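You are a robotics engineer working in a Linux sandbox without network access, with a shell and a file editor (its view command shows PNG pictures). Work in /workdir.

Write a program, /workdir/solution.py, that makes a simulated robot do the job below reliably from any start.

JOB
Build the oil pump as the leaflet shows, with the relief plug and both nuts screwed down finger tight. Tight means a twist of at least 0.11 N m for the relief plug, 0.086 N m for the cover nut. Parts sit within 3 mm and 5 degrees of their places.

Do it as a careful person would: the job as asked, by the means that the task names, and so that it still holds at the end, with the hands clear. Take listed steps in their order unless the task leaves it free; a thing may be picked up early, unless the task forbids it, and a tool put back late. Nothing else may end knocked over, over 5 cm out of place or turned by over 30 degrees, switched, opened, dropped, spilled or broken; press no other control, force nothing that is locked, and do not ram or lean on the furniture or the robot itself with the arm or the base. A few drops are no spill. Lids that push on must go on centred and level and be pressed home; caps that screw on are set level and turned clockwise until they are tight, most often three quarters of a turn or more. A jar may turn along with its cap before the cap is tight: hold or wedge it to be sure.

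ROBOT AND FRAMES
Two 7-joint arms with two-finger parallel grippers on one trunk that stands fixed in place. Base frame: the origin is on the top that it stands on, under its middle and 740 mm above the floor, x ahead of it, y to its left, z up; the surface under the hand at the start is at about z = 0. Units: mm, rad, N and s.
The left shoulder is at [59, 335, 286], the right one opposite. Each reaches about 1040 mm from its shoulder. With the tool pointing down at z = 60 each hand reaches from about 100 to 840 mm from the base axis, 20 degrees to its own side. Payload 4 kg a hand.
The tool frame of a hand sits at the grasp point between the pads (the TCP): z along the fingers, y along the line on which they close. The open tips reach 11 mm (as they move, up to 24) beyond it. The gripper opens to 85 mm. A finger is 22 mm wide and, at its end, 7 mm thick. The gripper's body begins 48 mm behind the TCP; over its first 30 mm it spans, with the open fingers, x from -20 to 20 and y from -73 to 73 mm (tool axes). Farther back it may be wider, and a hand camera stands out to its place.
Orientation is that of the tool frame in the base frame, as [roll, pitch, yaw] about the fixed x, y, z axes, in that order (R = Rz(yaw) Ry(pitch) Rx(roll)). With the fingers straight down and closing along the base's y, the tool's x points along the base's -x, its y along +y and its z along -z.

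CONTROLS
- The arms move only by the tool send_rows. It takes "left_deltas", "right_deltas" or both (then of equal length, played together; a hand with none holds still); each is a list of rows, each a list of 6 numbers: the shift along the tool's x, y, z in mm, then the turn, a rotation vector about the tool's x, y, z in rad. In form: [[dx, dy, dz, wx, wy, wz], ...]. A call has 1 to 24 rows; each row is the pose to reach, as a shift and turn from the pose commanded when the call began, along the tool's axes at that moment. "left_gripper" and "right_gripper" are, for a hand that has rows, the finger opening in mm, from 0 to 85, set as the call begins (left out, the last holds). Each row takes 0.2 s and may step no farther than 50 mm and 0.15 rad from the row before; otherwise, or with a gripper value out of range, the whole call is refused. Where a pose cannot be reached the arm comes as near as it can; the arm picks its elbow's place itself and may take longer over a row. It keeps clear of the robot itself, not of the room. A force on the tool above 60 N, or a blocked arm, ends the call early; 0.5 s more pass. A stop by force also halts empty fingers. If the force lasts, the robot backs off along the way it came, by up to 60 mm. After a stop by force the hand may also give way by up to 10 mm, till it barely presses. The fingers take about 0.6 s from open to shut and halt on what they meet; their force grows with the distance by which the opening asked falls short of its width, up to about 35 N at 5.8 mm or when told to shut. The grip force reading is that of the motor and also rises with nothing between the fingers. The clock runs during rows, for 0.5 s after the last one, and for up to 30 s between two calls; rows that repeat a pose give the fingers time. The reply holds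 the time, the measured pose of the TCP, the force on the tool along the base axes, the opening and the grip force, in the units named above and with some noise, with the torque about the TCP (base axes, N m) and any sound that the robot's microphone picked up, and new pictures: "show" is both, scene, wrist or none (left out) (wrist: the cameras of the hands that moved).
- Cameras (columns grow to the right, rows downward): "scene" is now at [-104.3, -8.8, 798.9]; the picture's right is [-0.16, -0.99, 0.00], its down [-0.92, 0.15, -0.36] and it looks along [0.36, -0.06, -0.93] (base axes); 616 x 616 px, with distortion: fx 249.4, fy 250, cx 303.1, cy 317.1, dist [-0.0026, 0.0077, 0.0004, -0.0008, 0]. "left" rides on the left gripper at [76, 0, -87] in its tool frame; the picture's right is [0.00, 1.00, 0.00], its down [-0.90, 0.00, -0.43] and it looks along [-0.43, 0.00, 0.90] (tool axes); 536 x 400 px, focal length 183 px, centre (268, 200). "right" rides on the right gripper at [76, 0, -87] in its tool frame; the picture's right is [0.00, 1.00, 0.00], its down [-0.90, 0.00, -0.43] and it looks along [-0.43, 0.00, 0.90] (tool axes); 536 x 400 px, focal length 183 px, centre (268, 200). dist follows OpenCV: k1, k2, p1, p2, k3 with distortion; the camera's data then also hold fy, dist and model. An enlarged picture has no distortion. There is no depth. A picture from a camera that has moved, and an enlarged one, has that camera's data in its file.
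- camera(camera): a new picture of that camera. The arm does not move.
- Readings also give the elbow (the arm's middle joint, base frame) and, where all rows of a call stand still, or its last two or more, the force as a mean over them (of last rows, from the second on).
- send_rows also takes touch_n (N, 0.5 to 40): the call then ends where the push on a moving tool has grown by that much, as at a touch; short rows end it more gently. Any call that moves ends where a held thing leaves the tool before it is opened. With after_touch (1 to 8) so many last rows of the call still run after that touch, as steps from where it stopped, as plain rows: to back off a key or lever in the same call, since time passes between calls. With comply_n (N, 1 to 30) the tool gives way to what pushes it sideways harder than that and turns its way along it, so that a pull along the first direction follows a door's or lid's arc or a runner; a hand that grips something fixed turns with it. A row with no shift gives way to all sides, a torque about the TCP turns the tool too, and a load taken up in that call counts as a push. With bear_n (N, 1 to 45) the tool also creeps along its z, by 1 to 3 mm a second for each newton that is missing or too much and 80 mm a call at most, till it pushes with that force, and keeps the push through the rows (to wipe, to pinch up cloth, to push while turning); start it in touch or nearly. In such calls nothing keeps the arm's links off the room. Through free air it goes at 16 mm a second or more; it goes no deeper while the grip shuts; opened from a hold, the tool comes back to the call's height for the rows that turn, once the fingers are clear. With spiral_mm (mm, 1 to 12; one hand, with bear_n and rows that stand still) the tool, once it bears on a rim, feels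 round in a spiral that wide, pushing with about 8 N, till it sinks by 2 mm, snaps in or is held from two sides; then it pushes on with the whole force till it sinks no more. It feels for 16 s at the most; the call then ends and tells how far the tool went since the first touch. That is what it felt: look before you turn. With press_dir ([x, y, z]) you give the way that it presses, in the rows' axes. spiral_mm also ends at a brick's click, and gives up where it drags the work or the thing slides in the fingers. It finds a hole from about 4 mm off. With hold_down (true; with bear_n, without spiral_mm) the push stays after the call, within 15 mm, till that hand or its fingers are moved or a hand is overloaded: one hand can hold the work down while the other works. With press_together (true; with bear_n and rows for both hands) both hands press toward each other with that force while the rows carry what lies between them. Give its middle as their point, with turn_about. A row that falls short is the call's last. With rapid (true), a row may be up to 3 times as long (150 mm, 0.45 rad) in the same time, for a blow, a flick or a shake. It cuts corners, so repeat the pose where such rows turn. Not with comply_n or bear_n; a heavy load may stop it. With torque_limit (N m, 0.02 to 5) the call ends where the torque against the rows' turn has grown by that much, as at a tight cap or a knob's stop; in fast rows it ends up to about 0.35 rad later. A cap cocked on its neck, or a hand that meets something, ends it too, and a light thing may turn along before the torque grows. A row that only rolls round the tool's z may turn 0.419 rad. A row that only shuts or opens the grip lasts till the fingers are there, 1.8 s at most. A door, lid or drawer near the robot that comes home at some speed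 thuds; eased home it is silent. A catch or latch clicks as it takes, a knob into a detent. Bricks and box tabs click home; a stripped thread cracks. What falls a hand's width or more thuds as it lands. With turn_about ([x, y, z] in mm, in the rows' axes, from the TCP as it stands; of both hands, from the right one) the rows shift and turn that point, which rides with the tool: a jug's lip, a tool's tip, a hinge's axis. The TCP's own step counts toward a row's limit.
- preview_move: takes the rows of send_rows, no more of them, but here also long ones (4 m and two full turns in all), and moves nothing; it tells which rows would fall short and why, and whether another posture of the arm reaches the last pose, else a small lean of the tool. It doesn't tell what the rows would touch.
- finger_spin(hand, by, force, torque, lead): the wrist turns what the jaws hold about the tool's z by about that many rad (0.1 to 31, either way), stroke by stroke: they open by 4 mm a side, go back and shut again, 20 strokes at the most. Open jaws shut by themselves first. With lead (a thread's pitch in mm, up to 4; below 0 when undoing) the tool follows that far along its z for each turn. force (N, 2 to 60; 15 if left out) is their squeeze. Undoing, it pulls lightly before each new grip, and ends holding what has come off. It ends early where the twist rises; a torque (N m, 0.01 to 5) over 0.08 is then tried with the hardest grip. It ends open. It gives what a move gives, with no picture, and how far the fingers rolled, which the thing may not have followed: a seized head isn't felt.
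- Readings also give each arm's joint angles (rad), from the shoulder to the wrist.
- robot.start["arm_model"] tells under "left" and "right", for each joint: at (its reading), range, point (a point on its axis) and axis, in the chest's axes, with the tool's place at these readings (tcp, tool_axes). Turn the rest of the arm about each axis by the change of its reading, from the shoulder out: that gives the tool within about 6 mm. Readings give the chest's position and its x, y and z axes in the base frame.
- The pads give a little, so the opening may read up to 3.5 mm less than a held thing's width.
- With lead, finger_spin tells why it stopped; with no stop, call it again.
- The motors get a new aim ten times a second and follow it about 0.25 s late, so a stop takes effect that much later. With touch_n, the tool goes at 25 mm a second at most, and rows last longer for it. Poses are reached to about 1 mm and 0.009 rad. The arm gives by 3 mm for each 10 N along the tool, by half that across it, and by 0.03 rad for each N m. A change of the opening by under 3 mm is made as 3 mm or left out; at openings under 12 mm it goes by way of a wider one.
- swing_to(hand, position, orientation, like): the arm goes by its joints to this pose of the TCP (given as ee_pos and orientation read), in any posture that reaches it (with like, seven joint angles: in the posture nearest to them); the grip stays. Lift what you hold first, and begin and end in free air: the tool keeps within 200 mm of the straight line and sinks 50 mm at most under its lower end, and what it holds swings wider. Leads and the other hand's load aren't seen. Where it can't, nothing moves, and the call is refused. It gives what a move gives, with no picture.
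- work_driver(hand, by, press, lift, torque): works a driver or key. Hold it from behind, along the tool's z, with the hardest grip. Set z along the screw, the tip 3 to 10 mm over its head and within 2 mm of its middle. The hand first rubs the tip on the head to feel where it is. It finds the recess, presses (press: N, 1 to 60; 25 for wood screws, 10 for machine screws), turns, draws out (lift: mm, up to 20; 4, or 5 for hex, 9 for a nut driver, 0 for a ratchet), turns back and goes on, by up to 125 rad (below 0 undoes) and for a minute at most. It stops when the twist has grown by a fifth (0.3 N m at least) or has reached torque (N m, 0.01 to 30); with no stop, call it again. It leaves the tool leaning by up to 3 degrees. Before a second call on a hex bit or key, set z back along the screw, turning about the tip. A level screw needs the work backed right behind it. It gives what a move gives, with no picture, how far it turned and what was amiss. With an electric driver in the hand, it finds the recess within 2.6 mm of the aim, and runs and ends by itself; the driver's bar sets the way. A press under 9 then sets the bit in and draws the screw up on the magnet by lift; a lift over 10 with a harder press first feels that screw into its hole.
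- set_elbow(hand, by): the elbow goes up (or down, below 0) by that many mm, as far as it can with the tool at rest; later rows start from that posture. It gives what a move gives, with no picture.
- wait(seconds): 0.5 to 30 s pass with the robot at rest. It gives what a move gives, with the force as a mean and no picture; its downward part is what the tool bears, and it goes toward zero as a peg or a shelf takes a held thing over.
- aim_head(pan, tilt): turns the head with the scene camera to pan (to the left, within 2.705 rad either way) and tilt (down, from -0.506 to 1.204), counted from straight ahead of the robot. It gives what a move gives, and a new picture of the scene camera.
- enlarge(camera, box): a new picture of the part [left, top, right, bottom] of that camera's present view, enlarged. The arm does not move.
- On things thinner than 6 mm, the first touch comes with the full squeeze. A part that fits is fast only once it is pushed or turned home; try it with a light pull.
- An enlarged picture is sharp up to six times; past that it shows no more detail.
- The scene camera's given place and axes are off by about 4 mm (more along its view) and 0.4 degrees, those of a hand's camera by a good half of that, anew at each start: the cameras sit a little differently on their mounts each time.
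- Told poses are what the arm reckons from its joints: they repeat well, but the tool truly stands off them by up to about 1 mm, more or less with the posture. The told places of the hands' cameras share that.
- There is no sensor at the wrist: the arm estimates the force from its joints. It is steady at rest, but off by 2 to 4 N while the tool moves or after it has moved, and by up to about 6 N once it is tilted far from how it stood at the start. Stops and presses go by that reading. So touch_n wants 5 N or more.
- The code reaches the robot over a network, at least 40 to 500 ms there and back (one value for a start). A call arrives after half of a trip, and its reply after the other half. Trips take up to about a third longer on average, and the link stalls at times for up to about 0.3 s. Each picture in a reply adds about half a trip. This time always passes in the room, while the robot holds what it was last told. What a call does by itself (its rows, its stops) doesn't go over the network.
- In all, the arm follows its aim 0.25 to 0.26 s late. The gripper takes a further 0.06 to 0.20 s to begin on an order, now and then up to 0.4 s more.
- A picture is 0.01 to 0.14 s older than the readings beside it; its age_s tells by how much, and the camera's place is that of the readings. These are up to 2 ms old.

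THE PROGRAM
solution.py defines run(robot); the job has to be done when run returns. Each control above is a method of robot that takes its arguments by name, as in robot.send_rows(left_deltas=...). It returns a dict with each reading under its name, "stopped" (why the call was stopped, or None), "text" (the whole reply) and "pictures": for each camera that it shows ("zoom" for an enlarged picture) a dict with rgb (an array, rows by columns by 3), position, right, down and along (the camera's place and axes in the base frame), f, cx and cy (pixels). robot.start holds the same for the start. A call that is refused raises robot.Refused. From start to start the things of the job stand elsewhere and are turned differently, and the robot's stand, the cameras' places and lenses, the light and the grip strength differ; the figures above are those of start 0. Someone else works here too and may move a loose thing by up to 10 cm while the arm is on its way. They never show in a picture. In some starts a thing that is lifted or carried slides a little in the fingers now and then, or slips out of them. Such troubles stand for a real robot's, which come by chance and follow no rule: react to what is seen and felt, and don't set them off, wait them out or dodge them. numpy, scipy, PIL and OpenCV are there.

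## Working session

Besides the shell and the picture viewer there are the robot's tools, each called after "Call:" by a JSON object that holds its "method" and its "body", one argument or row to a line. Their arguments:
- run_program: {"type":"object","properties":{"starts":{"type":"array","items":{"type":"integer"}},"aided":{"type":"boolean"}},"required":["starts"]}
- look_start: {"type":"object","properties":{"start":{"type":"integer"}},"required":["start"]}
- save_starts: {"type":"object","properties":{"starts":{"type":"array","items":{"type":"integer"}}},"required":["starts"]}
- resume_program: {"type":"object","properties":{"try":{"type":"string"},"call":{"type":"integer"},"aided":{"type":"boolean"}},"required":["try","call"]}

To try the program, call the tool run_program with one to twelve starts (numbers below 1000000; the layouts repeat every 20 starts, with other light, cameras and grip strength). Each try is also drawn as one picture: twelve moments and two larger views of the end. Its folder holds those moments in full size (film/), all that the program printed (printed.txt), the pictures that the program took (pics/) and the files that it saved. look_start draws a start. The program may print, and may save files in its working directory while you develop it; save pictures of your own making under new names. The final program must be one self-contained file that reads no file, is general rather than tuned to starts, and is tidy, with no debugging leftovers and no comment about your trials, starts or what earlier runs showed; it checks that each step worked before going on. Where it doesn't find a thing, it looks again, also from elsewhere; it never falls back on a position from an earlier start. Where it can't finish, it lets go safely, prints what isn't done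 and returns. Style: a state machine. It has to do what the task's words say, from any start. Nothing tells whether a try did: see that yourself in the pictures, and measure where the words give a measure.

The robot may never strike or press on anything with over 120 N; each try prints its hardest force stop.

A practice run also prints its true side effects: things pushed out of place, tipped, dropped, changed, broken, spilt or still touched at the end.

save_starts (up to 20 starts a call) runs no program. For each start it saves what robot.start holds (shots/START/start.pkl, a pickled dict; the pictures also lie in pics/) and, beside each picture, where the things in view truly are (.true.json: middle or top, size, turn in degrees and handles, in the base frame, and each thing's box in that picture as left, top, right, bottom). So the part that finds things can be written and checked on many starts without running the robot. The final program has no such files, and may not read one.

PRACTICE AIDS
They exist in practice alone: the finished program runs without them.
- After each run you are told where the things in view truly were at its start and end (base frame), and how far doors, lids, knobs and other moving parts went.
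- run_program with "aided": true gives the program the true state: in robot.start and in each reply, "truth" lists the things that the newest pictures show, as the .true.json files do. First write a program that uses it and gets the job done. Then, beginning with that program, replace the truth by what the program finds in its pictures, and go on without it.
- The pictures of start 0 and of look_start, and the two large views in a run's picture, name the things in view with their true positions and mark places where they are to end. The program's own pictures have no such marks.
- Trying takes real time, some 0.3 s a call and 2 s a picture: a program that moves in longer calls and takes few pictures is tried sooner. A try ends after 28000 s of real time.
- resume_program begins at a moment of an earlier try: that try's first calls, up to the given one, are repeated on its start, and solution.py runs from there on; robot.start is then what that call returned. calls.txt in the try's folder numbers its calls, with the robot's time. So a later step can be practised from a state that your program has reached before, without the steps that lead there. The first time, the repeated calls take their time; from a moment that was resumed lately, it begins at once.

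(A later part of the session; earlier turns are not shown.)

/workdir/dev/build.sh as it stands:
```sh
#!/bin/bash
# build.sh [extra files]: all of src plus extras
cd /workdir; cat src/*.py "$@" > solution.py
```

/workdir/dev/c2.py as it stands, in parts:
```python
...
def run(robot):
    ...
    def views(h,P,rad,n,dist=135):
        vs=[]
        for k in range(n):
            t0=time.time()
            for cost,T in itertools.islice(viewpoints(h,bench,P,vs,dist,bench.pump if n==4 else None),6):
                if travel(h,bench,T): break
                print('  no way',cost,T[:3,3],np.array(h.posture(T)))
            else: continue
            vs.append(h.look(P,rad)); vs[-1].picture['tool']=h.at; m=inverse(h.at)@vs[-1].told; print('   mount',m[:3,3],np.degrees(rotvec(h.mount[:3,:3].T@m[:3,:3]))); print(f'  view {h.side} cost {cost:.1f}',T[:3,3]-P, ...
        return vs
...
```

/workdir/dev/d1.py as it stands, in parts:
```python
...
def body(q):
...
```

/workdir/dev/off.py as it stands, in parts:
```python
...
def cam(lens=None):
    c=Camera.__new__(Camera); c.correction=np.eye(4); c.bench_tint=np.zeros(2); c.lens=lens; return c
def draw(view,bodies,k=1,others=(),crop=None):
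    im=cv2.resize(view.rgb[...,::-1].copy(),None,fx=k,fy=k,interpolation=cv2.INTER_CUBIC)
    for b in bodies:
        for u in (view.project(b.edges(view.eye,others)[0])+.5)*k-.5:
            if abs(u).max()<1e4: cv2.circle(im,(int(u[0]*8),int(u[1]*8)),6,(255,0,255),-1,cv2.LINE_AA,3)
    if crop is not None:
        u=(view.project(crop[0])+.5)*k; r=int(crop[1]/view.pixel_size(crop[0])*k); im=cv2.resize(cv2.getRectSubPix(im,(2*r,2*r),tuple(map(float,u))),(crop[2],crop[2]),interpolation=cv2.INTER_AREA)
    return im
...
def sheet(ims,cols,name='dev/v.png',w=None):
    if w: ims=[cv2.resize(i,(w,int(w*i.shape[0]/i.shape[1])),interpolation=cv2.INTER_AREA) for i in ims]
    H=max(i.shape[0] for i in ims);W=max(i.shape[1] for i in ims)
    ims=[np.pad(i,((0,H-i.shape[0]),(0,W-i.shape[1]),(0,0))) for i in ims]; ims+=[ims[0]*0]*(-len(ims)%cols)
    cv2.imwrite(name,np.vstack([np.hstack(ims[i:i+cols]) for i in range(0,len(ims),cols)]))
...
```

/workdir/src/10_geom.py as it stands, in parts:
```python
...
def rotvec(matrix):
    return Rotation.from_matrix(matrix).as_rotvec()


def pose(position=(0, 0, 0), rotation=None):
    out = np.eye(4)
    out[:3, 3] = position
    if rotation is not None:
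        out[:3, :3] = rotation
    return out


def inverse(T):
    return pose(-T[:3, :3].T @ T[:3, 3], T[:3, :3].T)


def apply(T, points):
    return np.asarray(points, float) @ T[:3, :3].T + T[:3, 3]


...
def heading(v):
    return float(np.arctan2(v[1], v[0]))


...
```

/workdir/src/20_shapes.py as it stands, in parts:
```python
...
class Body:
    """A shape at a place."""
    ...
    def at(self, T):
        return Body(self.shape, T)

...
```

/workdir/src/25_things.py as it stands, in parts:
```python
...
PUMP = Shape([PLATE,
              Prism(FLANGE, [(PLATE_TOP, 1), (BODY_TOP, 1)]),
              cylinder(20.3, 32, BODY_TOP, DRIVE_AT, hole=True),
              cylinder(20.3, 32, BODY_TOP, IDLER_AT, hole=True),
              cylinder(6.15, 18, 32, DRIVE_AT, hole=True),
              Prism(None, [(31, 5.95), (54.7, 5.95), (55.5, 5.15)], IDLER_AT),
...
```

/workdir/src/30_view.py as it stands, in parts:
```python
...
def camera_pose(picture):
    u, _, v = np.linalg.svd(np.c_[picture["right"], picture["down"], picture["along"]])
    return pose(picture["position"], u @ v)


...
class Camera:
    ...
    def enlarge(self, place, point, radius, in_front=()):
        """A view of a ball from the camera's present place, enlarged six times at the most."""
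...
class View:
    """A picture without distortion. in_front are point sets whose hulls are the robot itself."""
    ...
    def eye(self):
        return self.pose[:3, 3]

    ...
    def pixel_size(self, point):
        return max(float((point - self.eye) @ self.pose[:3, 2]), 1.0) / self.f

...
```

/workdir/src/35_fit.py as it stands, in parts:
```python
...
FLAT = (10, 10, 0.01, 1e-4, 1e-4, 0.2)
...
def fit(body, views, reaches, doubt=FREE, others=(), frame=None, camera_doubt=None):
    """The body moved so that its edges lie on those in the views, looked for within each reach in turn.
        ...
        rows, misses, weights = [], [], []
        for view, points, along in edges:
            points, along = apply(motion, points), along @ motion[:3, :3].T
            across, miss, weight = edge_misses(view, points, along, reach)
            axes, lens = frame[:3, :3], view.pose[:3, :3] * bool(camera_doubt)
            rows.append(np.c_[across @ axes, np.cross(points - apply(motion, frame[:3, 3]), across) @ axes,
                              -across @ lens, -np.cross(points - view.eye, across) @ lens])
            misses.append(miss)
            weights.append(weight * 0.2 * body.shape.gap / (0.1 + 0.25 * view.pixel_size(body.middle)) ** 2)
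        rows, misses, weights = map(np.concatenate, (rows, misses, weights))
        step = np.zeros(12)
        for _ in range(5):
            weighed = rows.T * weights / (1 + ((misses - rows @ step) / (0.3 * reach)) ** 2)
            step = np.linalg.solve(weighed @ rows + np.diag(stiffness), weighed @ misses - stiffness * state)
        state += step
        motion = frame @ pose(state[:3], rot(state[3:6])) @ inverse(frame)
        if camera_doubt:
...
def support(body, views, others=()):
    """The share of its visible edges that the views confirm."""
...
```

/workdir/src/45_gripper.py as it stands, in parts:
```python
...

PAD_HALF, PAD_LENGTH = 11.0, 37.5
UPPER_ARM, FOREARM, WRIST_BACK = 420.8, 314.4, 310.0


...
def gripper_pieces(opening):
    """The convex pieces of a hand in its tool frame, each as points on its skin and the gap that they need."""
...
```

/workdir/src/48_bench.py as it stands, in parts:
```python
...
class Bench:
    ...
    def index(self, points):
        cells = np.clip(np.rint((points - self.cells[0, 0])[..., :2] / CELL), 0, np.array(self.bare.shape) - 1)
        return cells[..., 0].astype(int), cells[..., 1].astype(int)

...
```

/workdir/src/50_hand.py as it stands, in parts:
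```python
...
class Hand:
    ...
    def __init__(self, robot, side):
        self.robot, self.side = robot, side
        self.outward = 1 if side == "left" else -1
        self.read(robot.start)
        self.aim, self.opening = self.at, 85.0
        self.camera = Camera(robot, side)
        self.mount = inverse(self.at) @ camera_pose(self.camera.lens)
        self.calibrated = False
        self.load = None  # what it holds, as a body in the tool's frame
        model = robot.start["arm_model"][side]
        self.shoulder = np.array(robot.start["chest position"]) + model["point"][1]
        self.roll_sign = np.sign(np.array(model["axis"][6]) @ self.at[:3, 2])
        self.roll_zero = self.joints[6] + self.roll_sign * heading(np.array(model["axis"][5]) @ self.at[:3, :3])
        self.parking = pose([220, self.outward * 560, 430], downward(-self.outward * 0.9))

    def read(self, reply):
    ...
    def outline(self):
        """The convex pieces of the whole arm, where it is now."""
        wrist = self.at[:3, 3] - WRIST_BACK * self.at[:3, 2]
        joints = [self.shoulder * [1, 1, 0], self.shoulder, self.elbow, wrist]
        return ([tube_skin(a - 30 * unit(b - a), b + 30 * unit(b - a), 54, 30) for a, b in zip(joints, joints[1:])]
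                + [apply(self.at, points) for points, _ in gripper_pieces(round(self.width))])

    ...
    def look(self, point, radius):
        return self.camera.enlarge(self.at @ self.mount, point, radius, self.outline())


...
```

```bash
cd /workdir && cat > dev/t2.py <<'E'
exec(open('dev/off.py').read())
np.set_printoptions(precision=2,suppress=True,linewidth=200)
for f in ['runs/018_start2/close.pkl','runs/018_start9/close.pkl']:
    d=pickle.load(open(f,'rb'))
    vs=[v for c in d['cal'].values() for v in c['views']]+[v for t,w in d['parts'] for v in w]
    for side in('left','right'):
        P=[p for p,_,n in vs if n==side]
        if not P: continue
        A=np.concatenate([np.c_[p['tool'][:3,:3],np.eye(3)] for p in P]); b=np.concatenate([np.array(p['position'])-p['tool'][:3,3] for p in P])
        x=np.linalg.lstsq(A,b,rcond=None)[0]; r=(b-A@x).reshape(-1,3)
        print(f,side,len(P),x,'rms',r.std(0))
        for p,rr in list(zip(P,r))[:30]: print('   ',p['tool'][:3,3],np.degrees(heading(p['tool'][:3,0])).round(),rr+x[3:],p.get('age_s'))
E
python3 dev/t2.py; python3 - <<'E'
import pickle,glob,numpy as np
from scipy.spatial.transform import Rotation as R
for s in range(20):
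    try: d=pickle.load(open(f'/workdir/shots/{s}/start.pkl','rb'))
    except Exception as e: print(s,e); continue
    o=[]
    for h in('left','right'):
        Rm=R.from_euler('xyz',d[h+'_orientation']).as_matrix()
        o.append((Rm.T@(np.array(d['pictures'][h]['position'])-d[h+'_ee_pos'])).round(1))
    print(s,o)
E
```

```text
runs/018_start2/close.pkl right 28 [ 75.67  -0.02 -87.4   -0.58  -1.33  -1.47] rms [0.17 0.17 0.19]
    [ 313.9 -171.   155.1] 60.0 [-0.62 -1.35 -1.2 ] 0.1
    [ 353.3 -193.3  155. ] -30.0 [-0.71 -1.26 -1.12] 0.122
    [ 313.3 -171.3  155.2] -120.0 [-0.22 -1.23 -1.49] 0.125
    [ 274.8 -149.1  155.5] 150.0 [-0.58 -1.34 -1.45] 0.125
    [ 411.3 -346.3  141. ] 120.0 [-0.42 -1.09 -1.65] 0.098
    [ 394.5 -408.4  141.1] -150.0 [-0.57 -1.36 -1.34] 0.11
    [ 456.7 -424.5  141.4] -60.0 [-0.89 -1.09 -1.77] 0.119
    [ 352.7 -398.3  155.9] -30.0 [-0.57 -1.27 -1.55] 0.127
    [ 336.1 -336.7  156.4] 60.0 [-0.57 -1.43 -1.4 ] 0.106
    [ 313.8 -375.4  156.1] -150.0 [-0.51 -1.54 -1.8 ] 0.103
    [ 375.8 -325.9  141.5] -120.0 [-0.77 -1.5  -1.67] 0.114
    [ 437.5 -310.   140.6] -30.0 [-0.76 -1.28 -1.05] 0.103
    [ 420.5 -248.6  141.5] 60.0 [-0.1  -1.18 -1.52] 0.122
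    [ 289.7 -199.5  190.1] 60.0 [-0.88 -1.48 -1.35] 0.114
    [ 306.2 -261.5  190.1] -30.0 [-0.68 -1.29 -1.35] 0.108
    [ 244.6 -277.9  190.2] -120.0 [-0.59 -1.09 -1.5 ] 0.101
    [ 423.6 -158.   145. ] -120.0 [-0.79 -1.49 -1.4 ] 0.113
    [ 485.1 -141.5  144.9] -30.0 [-0.67 -1.46 -1.27] 0.106
    [467.7 -80.1 145.4] 60.0 [-0.57 -1.27 -1.65] 0.108
    [206.9 -47.6 158.9] 60.0 [-0.43 -1.31 -1.6 ] 0.11
    [ 223.6 -108.7  158.8] -30.0 [-0.51 -1.19 -1.72] 0.116
    [184.7 -86.2 158.3] -150.0 [-0.5  -1.61 -1.45] 0.106
    [348.4  20.  149.4] 180.0 [-0.65 -1.41 -1.44] 0.096
    [393.4 -24.3 149.9] -90.0 [-0.48 -1.13 -1.6 ] 0.096
    [438.   20.3 149.3] 0.0 [-0.55 -1.28 -1.45] 0.122
    [ 208.5 -419.   189.5] 30.0 [-0.59 -1.23 -1.35] 0.118
    [ 173.7 -491.   291.5] -60.0 [-0.41 -1.82 -1.3 ] 0.126
    [  66.9 -501.8  273.9] 179.0 [-0.54 -1.27 -1.78] 0.108
runs/018_start9/close.pkl left 10 [ 75.58   0.05 -87.29  -0.08   0.66  -0.01] rms [0.15 0.18 0.18]
    [228.  192.  214.2] -60.0 [ 0.13  0.98 -0.04] 0.053
    [245.4 254.1 154.2] 29.0 [-0.17  0.67  0.14] 0.047
    [167.1 215.2 155.6] 151.0 [-0.3   0.85 -0.19] 0.025
    [183.1 158.  134.7] -122.0 [ 0.1   0.63 -0.39] 0.042
    [330.5 486.4 150.1] -120.0 [-0.03  0.81  0.1 ] 0.04
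    [391.3 504.4 148. ] -30.0 [-0.12  0.62 -0.04] 0.023
    [375.  565.9 148.4] 60.0 [-0.03  0.59  0.06] 0.037
    [114.7  65.2 136.4] 61.0 [0.08 0.55 0.16] 0.049
    [114.4  65.  136.4] -89.0 [-0.21  0.26  0.25] 0.044
    [-32.9 105.9 160. ] -31.0 [-0.28  0.62 -0.14] 0.024
runs/018_start9/close.pkl right 22 [ 75.66   0.02 -87.29  -0.73   1.25  -1.33] rms [0.17 0.16 0.19]
    [215.  231.8 154.8] 60.0 [-0.58  1.08 -0.94] 0.03
    [214.8 231.7 155.6] -60.0 [-0.86  1.39 -1.16] 0.044
    [176.3 209.1 155.6] -150.0 [-0.6   1.32 -1.39] 0.035
    [215.3 152.2 133.2] -90.0 [-0.67  1.15 -1.26] 0.026
    [ 286.6 -126.6  141.4] -90.0 [-0.63  1.33 -1.34] 0.032
    [332.6 -81.1 141.2] -0.0 [-0.62  1.46 -1.36] 0.032
    [287.3 -36.  141.3] 90.0 [-0.66  1.   -1.32] 0.039
    [318.7 162.7 151.1] 90.0 [-0.86  1.1  -1.12] 0.042
    [273.3 117.8 151.5] 180.0 [-1.05  1.08 -1.52] 0.032
    [318.4  73.1 151.1] -90.0 [-0.52  1.08 -1.24] 0.036
    [291.6 134.7 158.3] -60.0 [-0.42  1.2  -1.69] 0.038
    [230.5 151.2 158.4] -150.0 [-0.91  1.39 -1.34] 0.025
    [246.8 212.6 158.6] 120.0 [-0.81  1.06 -1.74] 0.036
    [103.8 196.3 143.5] 150.0 [-0.7   1.4  -1.09] 0.047
    [148.6 196.6 144. ] 0.0 [-0.76  1.38 -1.29] 0.024
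    [ 78.6 191.1 150.7] -59.0 [-0.74  1.1  -1.51] 0.055
    [360.1 188.1 178.2] -60.0 [-0.62  1.52 -1.34] 0.037
    [298.8 205.4 178.6] -150.0 [-0.69  1.27 -1.49] 0.027
    [337.7 227.4 178.4] 90.0 [-0.84  1.25 -1.32] 0.028
    [368.1 330.7 140.6] 120.0 [-0.56  1.53 -1.09] 0.054
    [383.4 351.  140.8] 0.0 [-0.72  1.05 -1.31] 0.027
    [383.5 308.6 125.1] -90.0 [-1.18  1.41 -1.45] 0.049
0 [array([ 75.3,  -0.3, -87.3]), array([ 75.1,  -0.6, -86.4])]
1 [array([ 75.3,   0.1, -87.2]), array([ 74.6,   0.6, -86.3])]
2 [array([ 75.9,  -0.8, -87.2]), array([ 76.6,  -1.2, -85.9])]
3 [array([ 76.1,   0.3, -87.3]), array([ 77.4,   0.3, -86. ])]
4 [array([ 75.2,  -0.6, -87.1]), array([ 74.3,  -0.9, -85.7])]
5 [array([ 75.8,  -0.3, -87.1]), array([ 75.1,  -1.3, -86. ])]
6 [array([ 75.5,  -0.2, -87. ]), array([ 74.9,  -0.7, -86.3])]
7 [array([ 75.1,   0.2, -87.1]), array([ 74.7,  -0.1, -85.9])]
8 [array([ 76.3,   0.3, -86.9]), array([ 76.4,   0.9, -86.3])]
9 [array([ 75.9,   0.6, -87. ]), array([ 76.8,   1.1, -86.1])]
10 [array([ 75.2,  -0.2, -87.2]), array([ 74.1,   0.3, -86. ])]
11 [array([ 75.1,  -0.2, -87. ]), array([ 74.4,   0.2, -85.8])]
12 [array([ 75.5,  -0.3, -86.9]), array([ 74.5,   0.2, -86. ])]
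13 [array([ 75.1,  -0. , -87. ]), array([ 74.5,  -0. , -85.9])]
14 [array([ 75.9,  -0.3, -86.8]), array([ 75.1,  -0.9, -86.4])]
15 [array([ 76. ,  -0.5, -87.1]), array([ 76. ,  -1.3, -85.8])]
16 [array([ 75.6,  -0.6, -86.9]), array([ 74.8,  -0.9, -86.2])]
17 [array([ 75.1,   0. , -87.2]), array([ 74.8,  -0.2, -86.5])]
18 [array([ 75. ,   0.5, -87.2]), array([ 75.5,   1.2, -86.2])]
19 [array([ 75.8,  -0.2, -87. ]), array([ 75.6,  -0.9, -86.2])]
```

```bash
cd /workdir && cat >> dev/off.py <<'E'
def unpack(v,cams):
    p,bits,name=v; w=View(p,cams[name]); w.clear=np.unpackbits(bits)[:w.clear.size].reshape(w.clear.shape)>0
    if 'tool' in p: w.told[:3,3]=apply(p['tool'],[76,0,-87])
    return w
E
cat > dev/t3.py <<'E'
exec(open('dev/off.py').read())
np.set_printoptions(precision=2,suppress=True,linewidth=200)
d=pickle.load(open('runs/018_start9/close.pkl','rb'))
cams={n:cam() for n in('left','right','scene')}
ims=[]
for side,c in d['cal'].items():
    cams[side].correction=c['corr']
    for v in c['views']:
        w=unpack(v,cams); im=draw(w,[Body(PUMP,c['pump'])]); im[~w.clear]//=3; ims.append(im)
sheet(ims,4,w=480)
E
python3 dev/t3.py
```

```text
(no output)
```

View /workdir/dev/v.png

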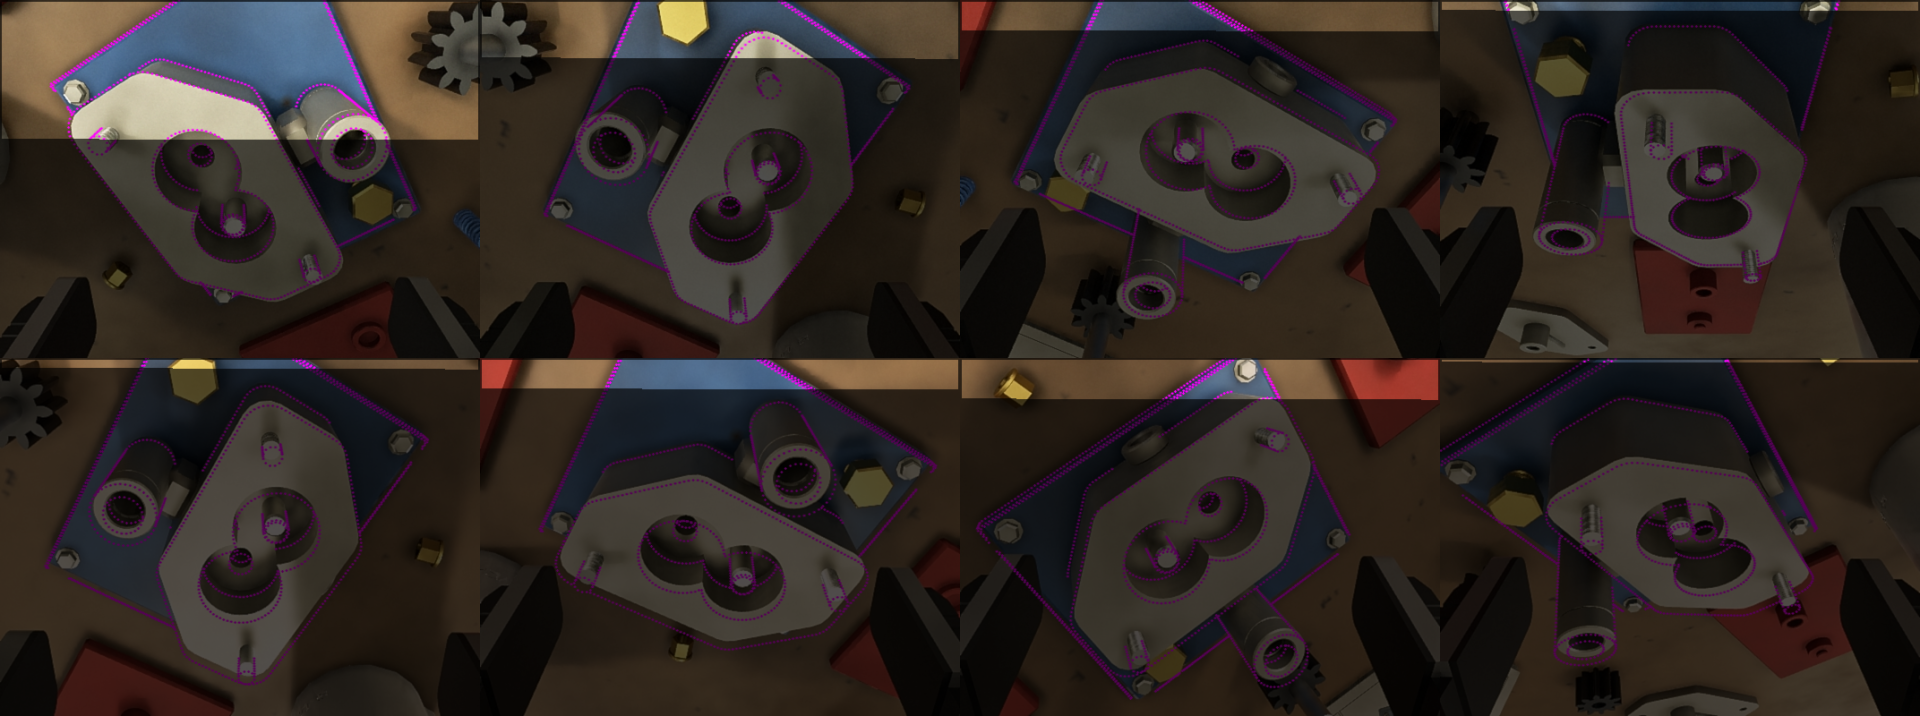

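```bash
cd /workdir && python3 - <<'E'
import re
s=open('dev/off.py').read()
s=s[:s.index('def unpack')]+'''def unpack(v,cams,opening=85):
    p,bits,name=v
    if name=='scene':
        w=View(p,cams[name]); w.clear=np.unpackbits(bits)[:w.clear.size].reshape(w.clear.shape)>0; return w
    w=View(p,cams[name],[apply(p['tool'],q) for q,_ in gripper_pieces(opening)[:11]])
    w.told[:3,3]=apply(p['tool'],[76,0,-87])
    return w
'''
open('dev/off.py','w').write(s)
E
cat > dev/t3.py <<'E'
exec(open('dev/off.py').read())
np.set_printoptions(precision=2,suppress=True,linewidth=200)
ims=[]
for f in ['runs/018_start9/close.pkl','runs/018_start2/close.pkl']:
  d=pickle.load(open(f,'rb'))
  print([t for t in d['truth'] if 'body' in t['name'] or t['name']=='oil pump'][:1])
  cams={n:cam() for n in('left','right','scene')}
  for side,c in d['cal'].items():
    vs=[unpack(v,cams) for v in c['views']]
    p=Body(PUMP,c['pump']);CD=(3,3,3,.006,.006,.006)
    for D in (FLAT,(10,10,1.5,1e-4,1e-4,.2)):
        cams[side].correction=np.eye(4)
        p=fit(p,vs,(10,6,4),D); p=fit(p,vs,(4,3,2,1),D,camera_doubt=CD); p=fit(p,vs,(1,.6,.5),D,camera_doubt=CD)
        C=cams[side].correction
        print(side,C[:3,3],np.degrees(rotvec(C[:3,:3])),p.pose[:3,3],np.degrees(heading(p.pose[:3,0])),support(p,vs),[ (fit(p,[v],(1,.5),(3,3,3,1e-4,1e-4,.02)).pose-p.pose)[:3,3] for v in vs])
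    for w in vs:
        im=draw(w,[p]); im[~w.clear]//=3; ims.append(im)
sheet(ims,4,w=480)
E
python3 dev/t3.py
```

```text
[]
right [-1.09 -0.31  2.33] [ 0.05  0.24 -0.53] [200.28 230.09   0.34] -89.4641011452386 0.7805758957718588 [array([-0.05, -0.12, -0.38]), array([ 0.02, -0.03,  0.14]), array([-0.01, -0.04, -0.01]), array([-0.03, -0.11,  0.29])]
right [-1.12 -0.08  1.92] [ 0.05  0.24 -0.49] [200.26 230.09   0.78] -89.49497228117886 0.7839827348336744 [array([-0.04, -0.1 , -0.34]), array([ 0.01, -0.01,  0.16]), array([ 0.  , -0.03,  0.01]), array([-0.01, -0.21,  0.26])]
left [ 3.81 -0.9  -0.89] [-0.01 -0.73  0.62] [200.56 230.08   0.23] -91.02880589541256 0.6604218032190555 [array([-0.03, -0.05, -0.17]), array([-0.37,  0.21, -0.49]), array([ 0.89, -0.26, -0.25]), array([-0.07, -0.07,  0.05])]
left [ 2.63 -3.97  2.69] [-0.34 -0.58  0.41] [200.77 230.74  -3.2 ] -90.67120829803476 0.6958382597141534 [array([ 0.  , -0.24, -0.44]), array([-0.47,  0.15, -0.5 ]), array([ 0.29,  0.01, -0.31]), array([-0.04,  0.03,  0.01])]
[]
right [-0.32  2.22  3.9 ] [-0.25  0.3  -0.01] [ 299.01 -170.14   -0.19] -89.80861394696197 0.7522434678153557 [array([-0.09, -0.03, -0.16]), array([ 0.04,  0.03, -0.05]), array([-0.09, -0.01, -0.02]), array([ 0.17, -0.04, -0.06])]
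right [-0.28  0.72  7.03] [-0.25  0.28 -0.01] [ 298.99 -170.13   -3.67] -89.81261905054939 0.7531113830652363 [array([-0.09, -0.03, -0.16]), array([ 0.04,  0.03, -0.04]), array([-0.09, -0.01, -0.04]), array([ 0.17, -0.03, -0.04])]
```

View /workdir/dev/v.png

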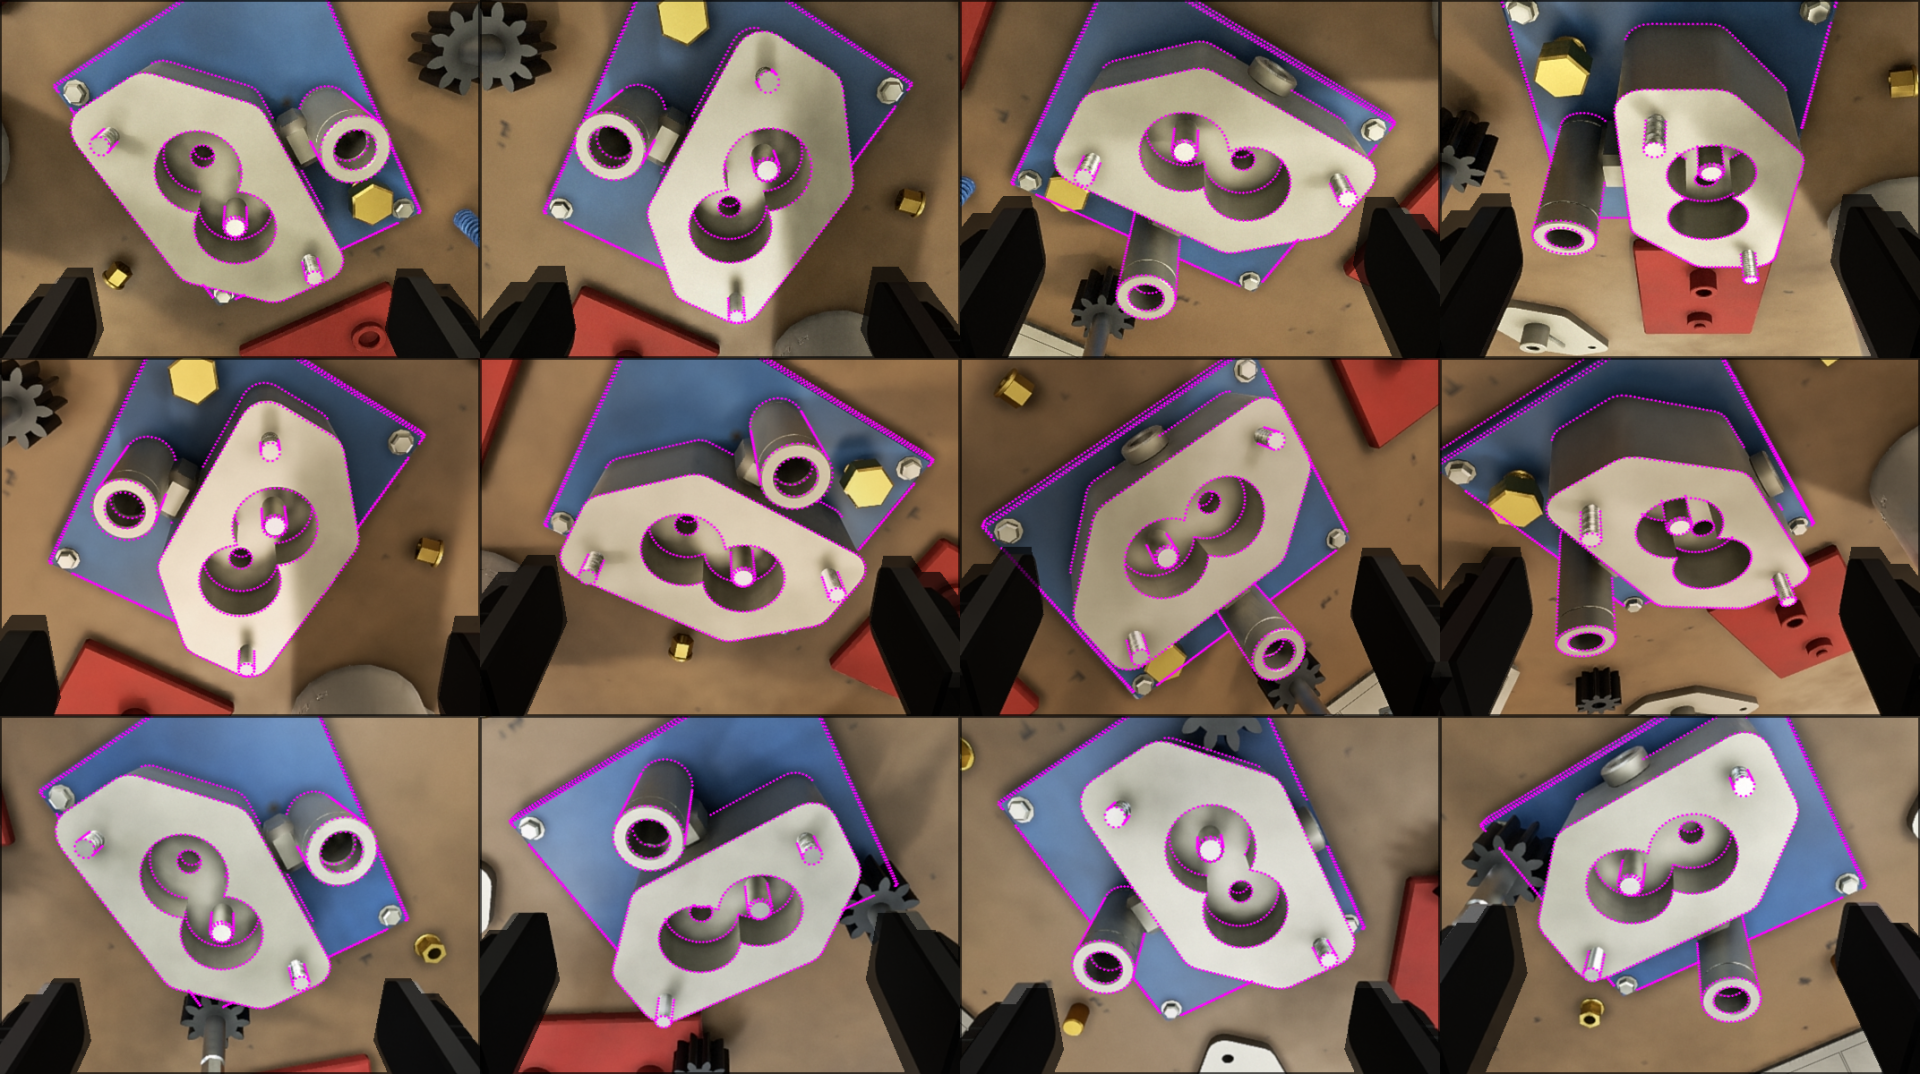

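```bash
cd /workdir && python3 - <<'E'
def sub(f,a,b):
    s=open(f).read(); assert s.count(a)==1,(f,a,s.count(a)); open(f,'w').write(s.replace(a,b))
sub('src/35_fit.py',"weights.append(weight * 0.2 * body.shape.gap / (0.1 + 0.25 * view.pixel_size(body.middle)) ** 2)",
 "weights.append(weight / (len(weight) + 40) * 8 / (0.1 + 0.2 * view.pixel_size(body.middle)) ** 2)")
sub('src/50_hand.py','''        return self.camera.enlarge(self.at @ self.mount, point, radius, self.outline())
''','''        fingers = [apply(self.at, points) for points, _ in gripper_pieces(round(self.width))[:11]]
        view = self.camera.enlarge(self.at @ self.mount, point, radius, fingers)
        view.told[:3, 3] = apply(self.at, self.mount[:3, 3])
        return view
''')
sub('src/50_hand.py','''        self.mount = inverse(self.at) @ camera_pose(self.camera.lens)
''','''        self.mount = pose(CAMERA_AT, self.at[:3, :3].T @ camera_pose(self.camera.lens)[:3, :3])
''')
sub('src/45_gripper.py','''PAD_HALF, PAD_LENGTH = 11.0, 37.5
''','''PAD_HALF, PAD_LENGTH = 11.0, 37.5
CAMERA_AT = (76, 0, -87)
''')
E
sed -i 's/CD=(3,3,3,.006,.006,.006)/CD=(2,2,3,.004,.004,.004)/' dev/t3.py; python3 dev/t3.py; cat dev/common3.py dev/e7.py dev/e8.py | head -150; python3 -c "
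import pickle
d=pickle.load(open('/workdir/runs/018_start9/close.pkl','rb'))
for t in d['truth']: print({k:v for k,v in t.items() if k!='boxes'})" | cut -c1-250
```

```text
[]
right [-0.4  -0.52  2.51] [ 0.04  0.05 -0.19] [200.36 230.1    0.02] -89.84659207741169 0.7697417628732115 [array([ 0.01, -0.04, -0.31]), array([-0.12, -0.07,  0.21]), array([-0.05, -0.18,  0.06]), array([0.09, 0.  , 0.32])]
right [-0.39  0.06  1.5 ] [ 0.05  0.05 -0.16] [200.36 230.05   1.16] -89.88872462487105 0.7716881708248109 [array([-0.01, -0.03, -0.29]), array([-0.17,  0.01,  0.22]), array([-0.01, -0.09,  0.06]), array([ 0.08, -0.26,  0.26])]
left [ 0.38 -0.82 -0.89] [ 0.08 -0.07 -0.04] [200.84 229.64   0.02] -90.19432979512032 0.65202346464009 [array([-0.05,  0.18, -0.37]), array([-0.58,  1.05, -0.38]), array([ 0.15, -0.08, -0.04]), array([-0.04, -0.06, -0.06])]
left [ 0.39 -1.36  0.13] [ 0.06 -0.1  -0.05] [200.92 229.89  -1.05] -90.161691452525 0.658841919582149 [array([-0.05,  0.07, -0.37]), array([-0.71,  0.9 , -0.31]), array([ 0.05, -0.06, -0.03]), array([-0.02,  0.01,  0.03])]
[]
right [0.24 2.52 3.63] [-0.2   0.15  0.  ] [ 299.02 -170.14   -0.01] -89.85553481261817 0.7500630060943345 [array([-0.05, -0.01, -0.05]), array([0.08, 0.05, 0.02]), array([-0.12,  0.  ,  0.05]), array([ 0.18, -0.06, -0.04])]
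right [0.25 1.61 5.71] [-0.18  0.15  0.  ] [ 299.01 -170.13   -2.37] -89.8617667333125 0.7501285909617567 [array([-0.05, -0.  , -0.01]), array([0.1 , 0.04, 0.05]), array([-0.12, -0.01,  0.09]), array([ 0.17, -0.05, -0.02])]
def tip(w): return 24.3-57.15+np.sqrt(57.15**2-(w/2-5.5)**2)
PO=np.array([300.76,-70.84,0]); PR=Rot.from_euler('z',-90.06,degrees=True).as_matrix()
def P(x,y,z): return PO+PR@np.array([x,y,z])
def setup(robot,h='right'):
    global a,rb; rb=robot; a=Arm(robot,h); return a
def T(name): 
    r=rb.camera(camera=a.h); o=[(t['centre'],t['yaw'],t['tilt']) for t in r['truth'] if t['name']==name]; print('   TRUTH',name,o); return o
def extra(r): print('    ',[x for x in r['text'].split('\n') if not x.startswith(('left','right_','chest','head','clock'))])
def st(t): print(t,'p',a.p,'f',a.f,'m',a.rep[a.h+'_moment'],'w',a.w,'q7',a.q[6],'stop',(a.rep['stopped'] or '')[29:70],'t',a.rep['clock'])
def pick(c,ztip,w,yaw,open_=14):
    R=down(yaw); a.move([a.cp[0],a.cp[1],170],a.cR); a.move([c[0],c[1],170],R,grip=w+open_)
    p=[c[0],c[1],ztip+tip(w)]; a.move([c[0],c[1],p[2]+25],R); a.move(p,R,step=10,hold=2); st('at')
    a.grip(0,2); st('gripped'); a.move([c[0],c[1],170],R,step=25); a.zoom(a.p+a.R[:,2]*30,30)
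def insert(p,R,depth,spiral=True):
    a.move([p[0],p[1],170],R); a.move(p,R,hold=3); st('over'); a.zoom(a.p+a.R[:,2]*30,30)
    r=a.rows([[0,0,depth*(i+1)/4,0,0,0] for i in range(4)],touch_n=6); st('touch')
    if r['stopped'] and spiral and a.p[2]>p[2]-depth+3:
        r=a.rows([[0]*6]*3,bear_n=10,spiral_mm=3); st('spiral'); extra(r)
    a.zoom(a.p+a.R[:,2]*30,30)
def leave(w,name):
    a.grip(w,2); a.move(a.cp+[0,0,50]); return T(name)
def spin(**k):
    r=a.take(rb.finger_spin(hand=a.h,**k)); a.cp=a.p.copy(); a.cR=a.R.copy(); st('spin'); extra(r); print('    yaw',np.degrees(np.arctan2(-a.R[1,0],-a.R[0,0])).round(1), a.R[:,2].round(3))
def spin(**k):
    r=a.take(rb.finger_spin(hand=a.h,**k)); a.cp=a.p.copy(); a.cR=a.R.copy(); st('spin'); extra(r); print('    yaw',np.degrees(np.arctan2(-a.R[1,0],-a.R[0,0])).round(1), a.R[:,2].round(3))
def run(robot):
    a=setup(robot)
    spin(by=3.0,lead=1.5,torque=0.2); T('relief plug')
    spin(by=6.0,lead=1.5,torque=0.2); T('relief plug')
    spin(by=20.0,lead=1.5,torque=0.2); T('relief plug'); a.zoom(P(0,66,79),20)
    spin(by=20.0,lead=1.5,torque=0.2); T('relief plug'); a.zoom(P(0,66,79),20)
    print([k for k in a.rep if not k.startswith('left')])
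def run(robot):
    a=setup(robot)
    a.move(a.cp+[0,0,60]); a.move([350,-70,170],down(np.radians(-90))); a.move([250,-70,120],down(0),hold=2); a.zoom(P(0,66,79),20)
    pick((552.7,65.4),13,26,np.radians(-43.7)); T('pump cover')
    a.move([300,-54,190],down(np.radians(23)))
    R=down(np.radians(89.9)); p=P(-17,0,108+13+tip(26))
    a.move([p[0],p[1],170],R); a.move(p,R,hold=3); st('over'); a.zoom(a.p+a.R[:,2]*30,60)
    r=a.rows([[0,0,53*(i+1)/4,0,0,0] for i in range(4)],touch_n=6); st('touch'); T('pump cover')
    if a.p[2]>p[2]-49:
        r=a.rows([[0]*6]*3,bear_n=10,spiral_mm=3); st('spiral'); extra(r); T('pump cover')
    leave(40,'pump cover'); a.zoom(P(0,0,70),70)
    pick((165.84,29.1),3,13,np.radians(17.2)); T('cover nut')
    insert(P(-52,-24,73+3+tip(13)+4),down(np.radians(17)),4+5,False); T('cover nut')
    spin(by=3.0,lead=1.25,torque=0.15); T('cover nut')
    spin(by=12.0,lead=1.25,torque=0.15); T('cover nut')
    spin(by=12.0,lead=1.25,torque=0.15); T('cover nut')
    spin(by=12.0,lead=1.25,torque=0.15); T('cover nut')
    a.move(a.cp+[0,0,50]);a.zoom(P(-52,-24,70),20)
{'name': 'drive gear', 'centre': [334.0, 230.0, 43.0], 'size': [40.0, 38.0, 86.0], 'yaw': 134.0, 'tilt': 0, 'foot_top_z': [0.0, 86.0]}
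{'name': 'idler gear', 'centre': [380.0, 400.0, 13.0], 'size': [40.0, 38.0, 25.0], 'yaw': -82.0, 'tilt': 0, 'foot_top_z': [0.0, 25.0]}
{'name': 'relief spring', 'centre': [315.0, 120.0, 16.0], 'size': [13.0, 13.0, 32.0], 'yaw': 11.0, 'tilt': 0, 'foot_top_z': [0.0, 32.0]}
{'name': 'pump cover', 'centre': [351.0, 531.0, 14.0], 'size': [136.0, 80.0, 28.0], 'yaw': 111.0, 'tilt': 0, 'foot_top_z': [0.0, 28.0]}
{'name': 'relief plug', 'centre': [266.0, 176.0, 23.0], 'size': [25.0, 22.0, 21.0], 'yaw': 68.0, 'tilt': 0, 'foot_top_z': [12.0, 33.0]}
{'name': 'cover nut', 'centre': [100.0, 199.0, 8.0], 'size': [17.0, 17.0, 12.0], 'yaw': 114.0, 'tilt': 101, 'foot_top_z': [-5.0, 20.0]}
{'name': 'cover nut', 'centre': [284.0, -79.0, 6.0], 'size': [17.0, 17.0, 12.0], 'yaw': -172.0, 'tilt': 0, 'foot_top_z': [0.0, 12.0]}
{'name': 'leaflet', 'centre': [496.0, 120.0, 133.0], 'size': [420.0, 193.0, 265.0], 'yaw': -93.0, 'tilt': 0, 'foot_top_z': [0.0, 265.0]}
{'name': 'relief valve holder', 'centre': [195.0, 15.0, 11.0], 'size': [170.0, 120.0, 22.0], 'yaw': -90.0, 'tilt': 0, 'foot_top_z': [0.0, 22.0]}
{'name': 'oil filter', 'centre': [580.0, 630.0, 55.0], 'size': [82.0, 82.0, 109.0], 'yaw': -90.0, 'tilt': 0, 'foot_top_z': [0.0, 109.0]}
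{'name': 'brake cleaner can', 'centre': [580.0, -300.0, 108.0], 'size': [65.0, 65.0, 215.0], 'yaw': -70.0, 'tilt': 0, 'foot_top_z': [0.0, 215.0]}
{'name': 'engine oil bottle', 'centre': [570.0, 750.0, 112.0], 'size': [100.0, 60.0, 224.0], 'yaw': -82.0, 'tilt': 0, 'foot_top_z': [0.0, 224.0]}
{'name': 'pump gear holder', 'centre': [195.0, 445.0, 13.0], 'size': [170.0, 110.0, 26.0], 'yaw': -90.0, 'tilt': 0, 'foot_top_z': [0.0, 26.0]}
{'name': 'relief plunger', 'centre': [76.0, 44.0, 10.0], 'size': [14.0, 14.0, 20.0], 'yaw': -158.0, 'tilt': 0, 'foot_top_z': [0.0, 20.0]}
```

```bash
cd /workdir && python3 - <<'E'
s=open('dev/c2.py').read()
s=s.replace("def run(robot):","def log(*a): open('log.txt','a').write(' '.join(map(str,a))+'\\n')\ndef run(robot):").replace("print(","log(")
s=s.replace("(3,3,3,.006,.006,.006)","(2,2,3,.004,.004,.004)")
s=s.replace("vs[-1].picture['tool']=h.at;","vs[-1].picture['tool']=h.at; vs[-1].picture['joints']=h.joints;")
open('dev/c2.py','w').write(s)
E
dev/build.sh dev/c2.py; python3 -c "import ast;ast.parse(open('/workdir/solution.py').read())"
```

```text
(no output)
```

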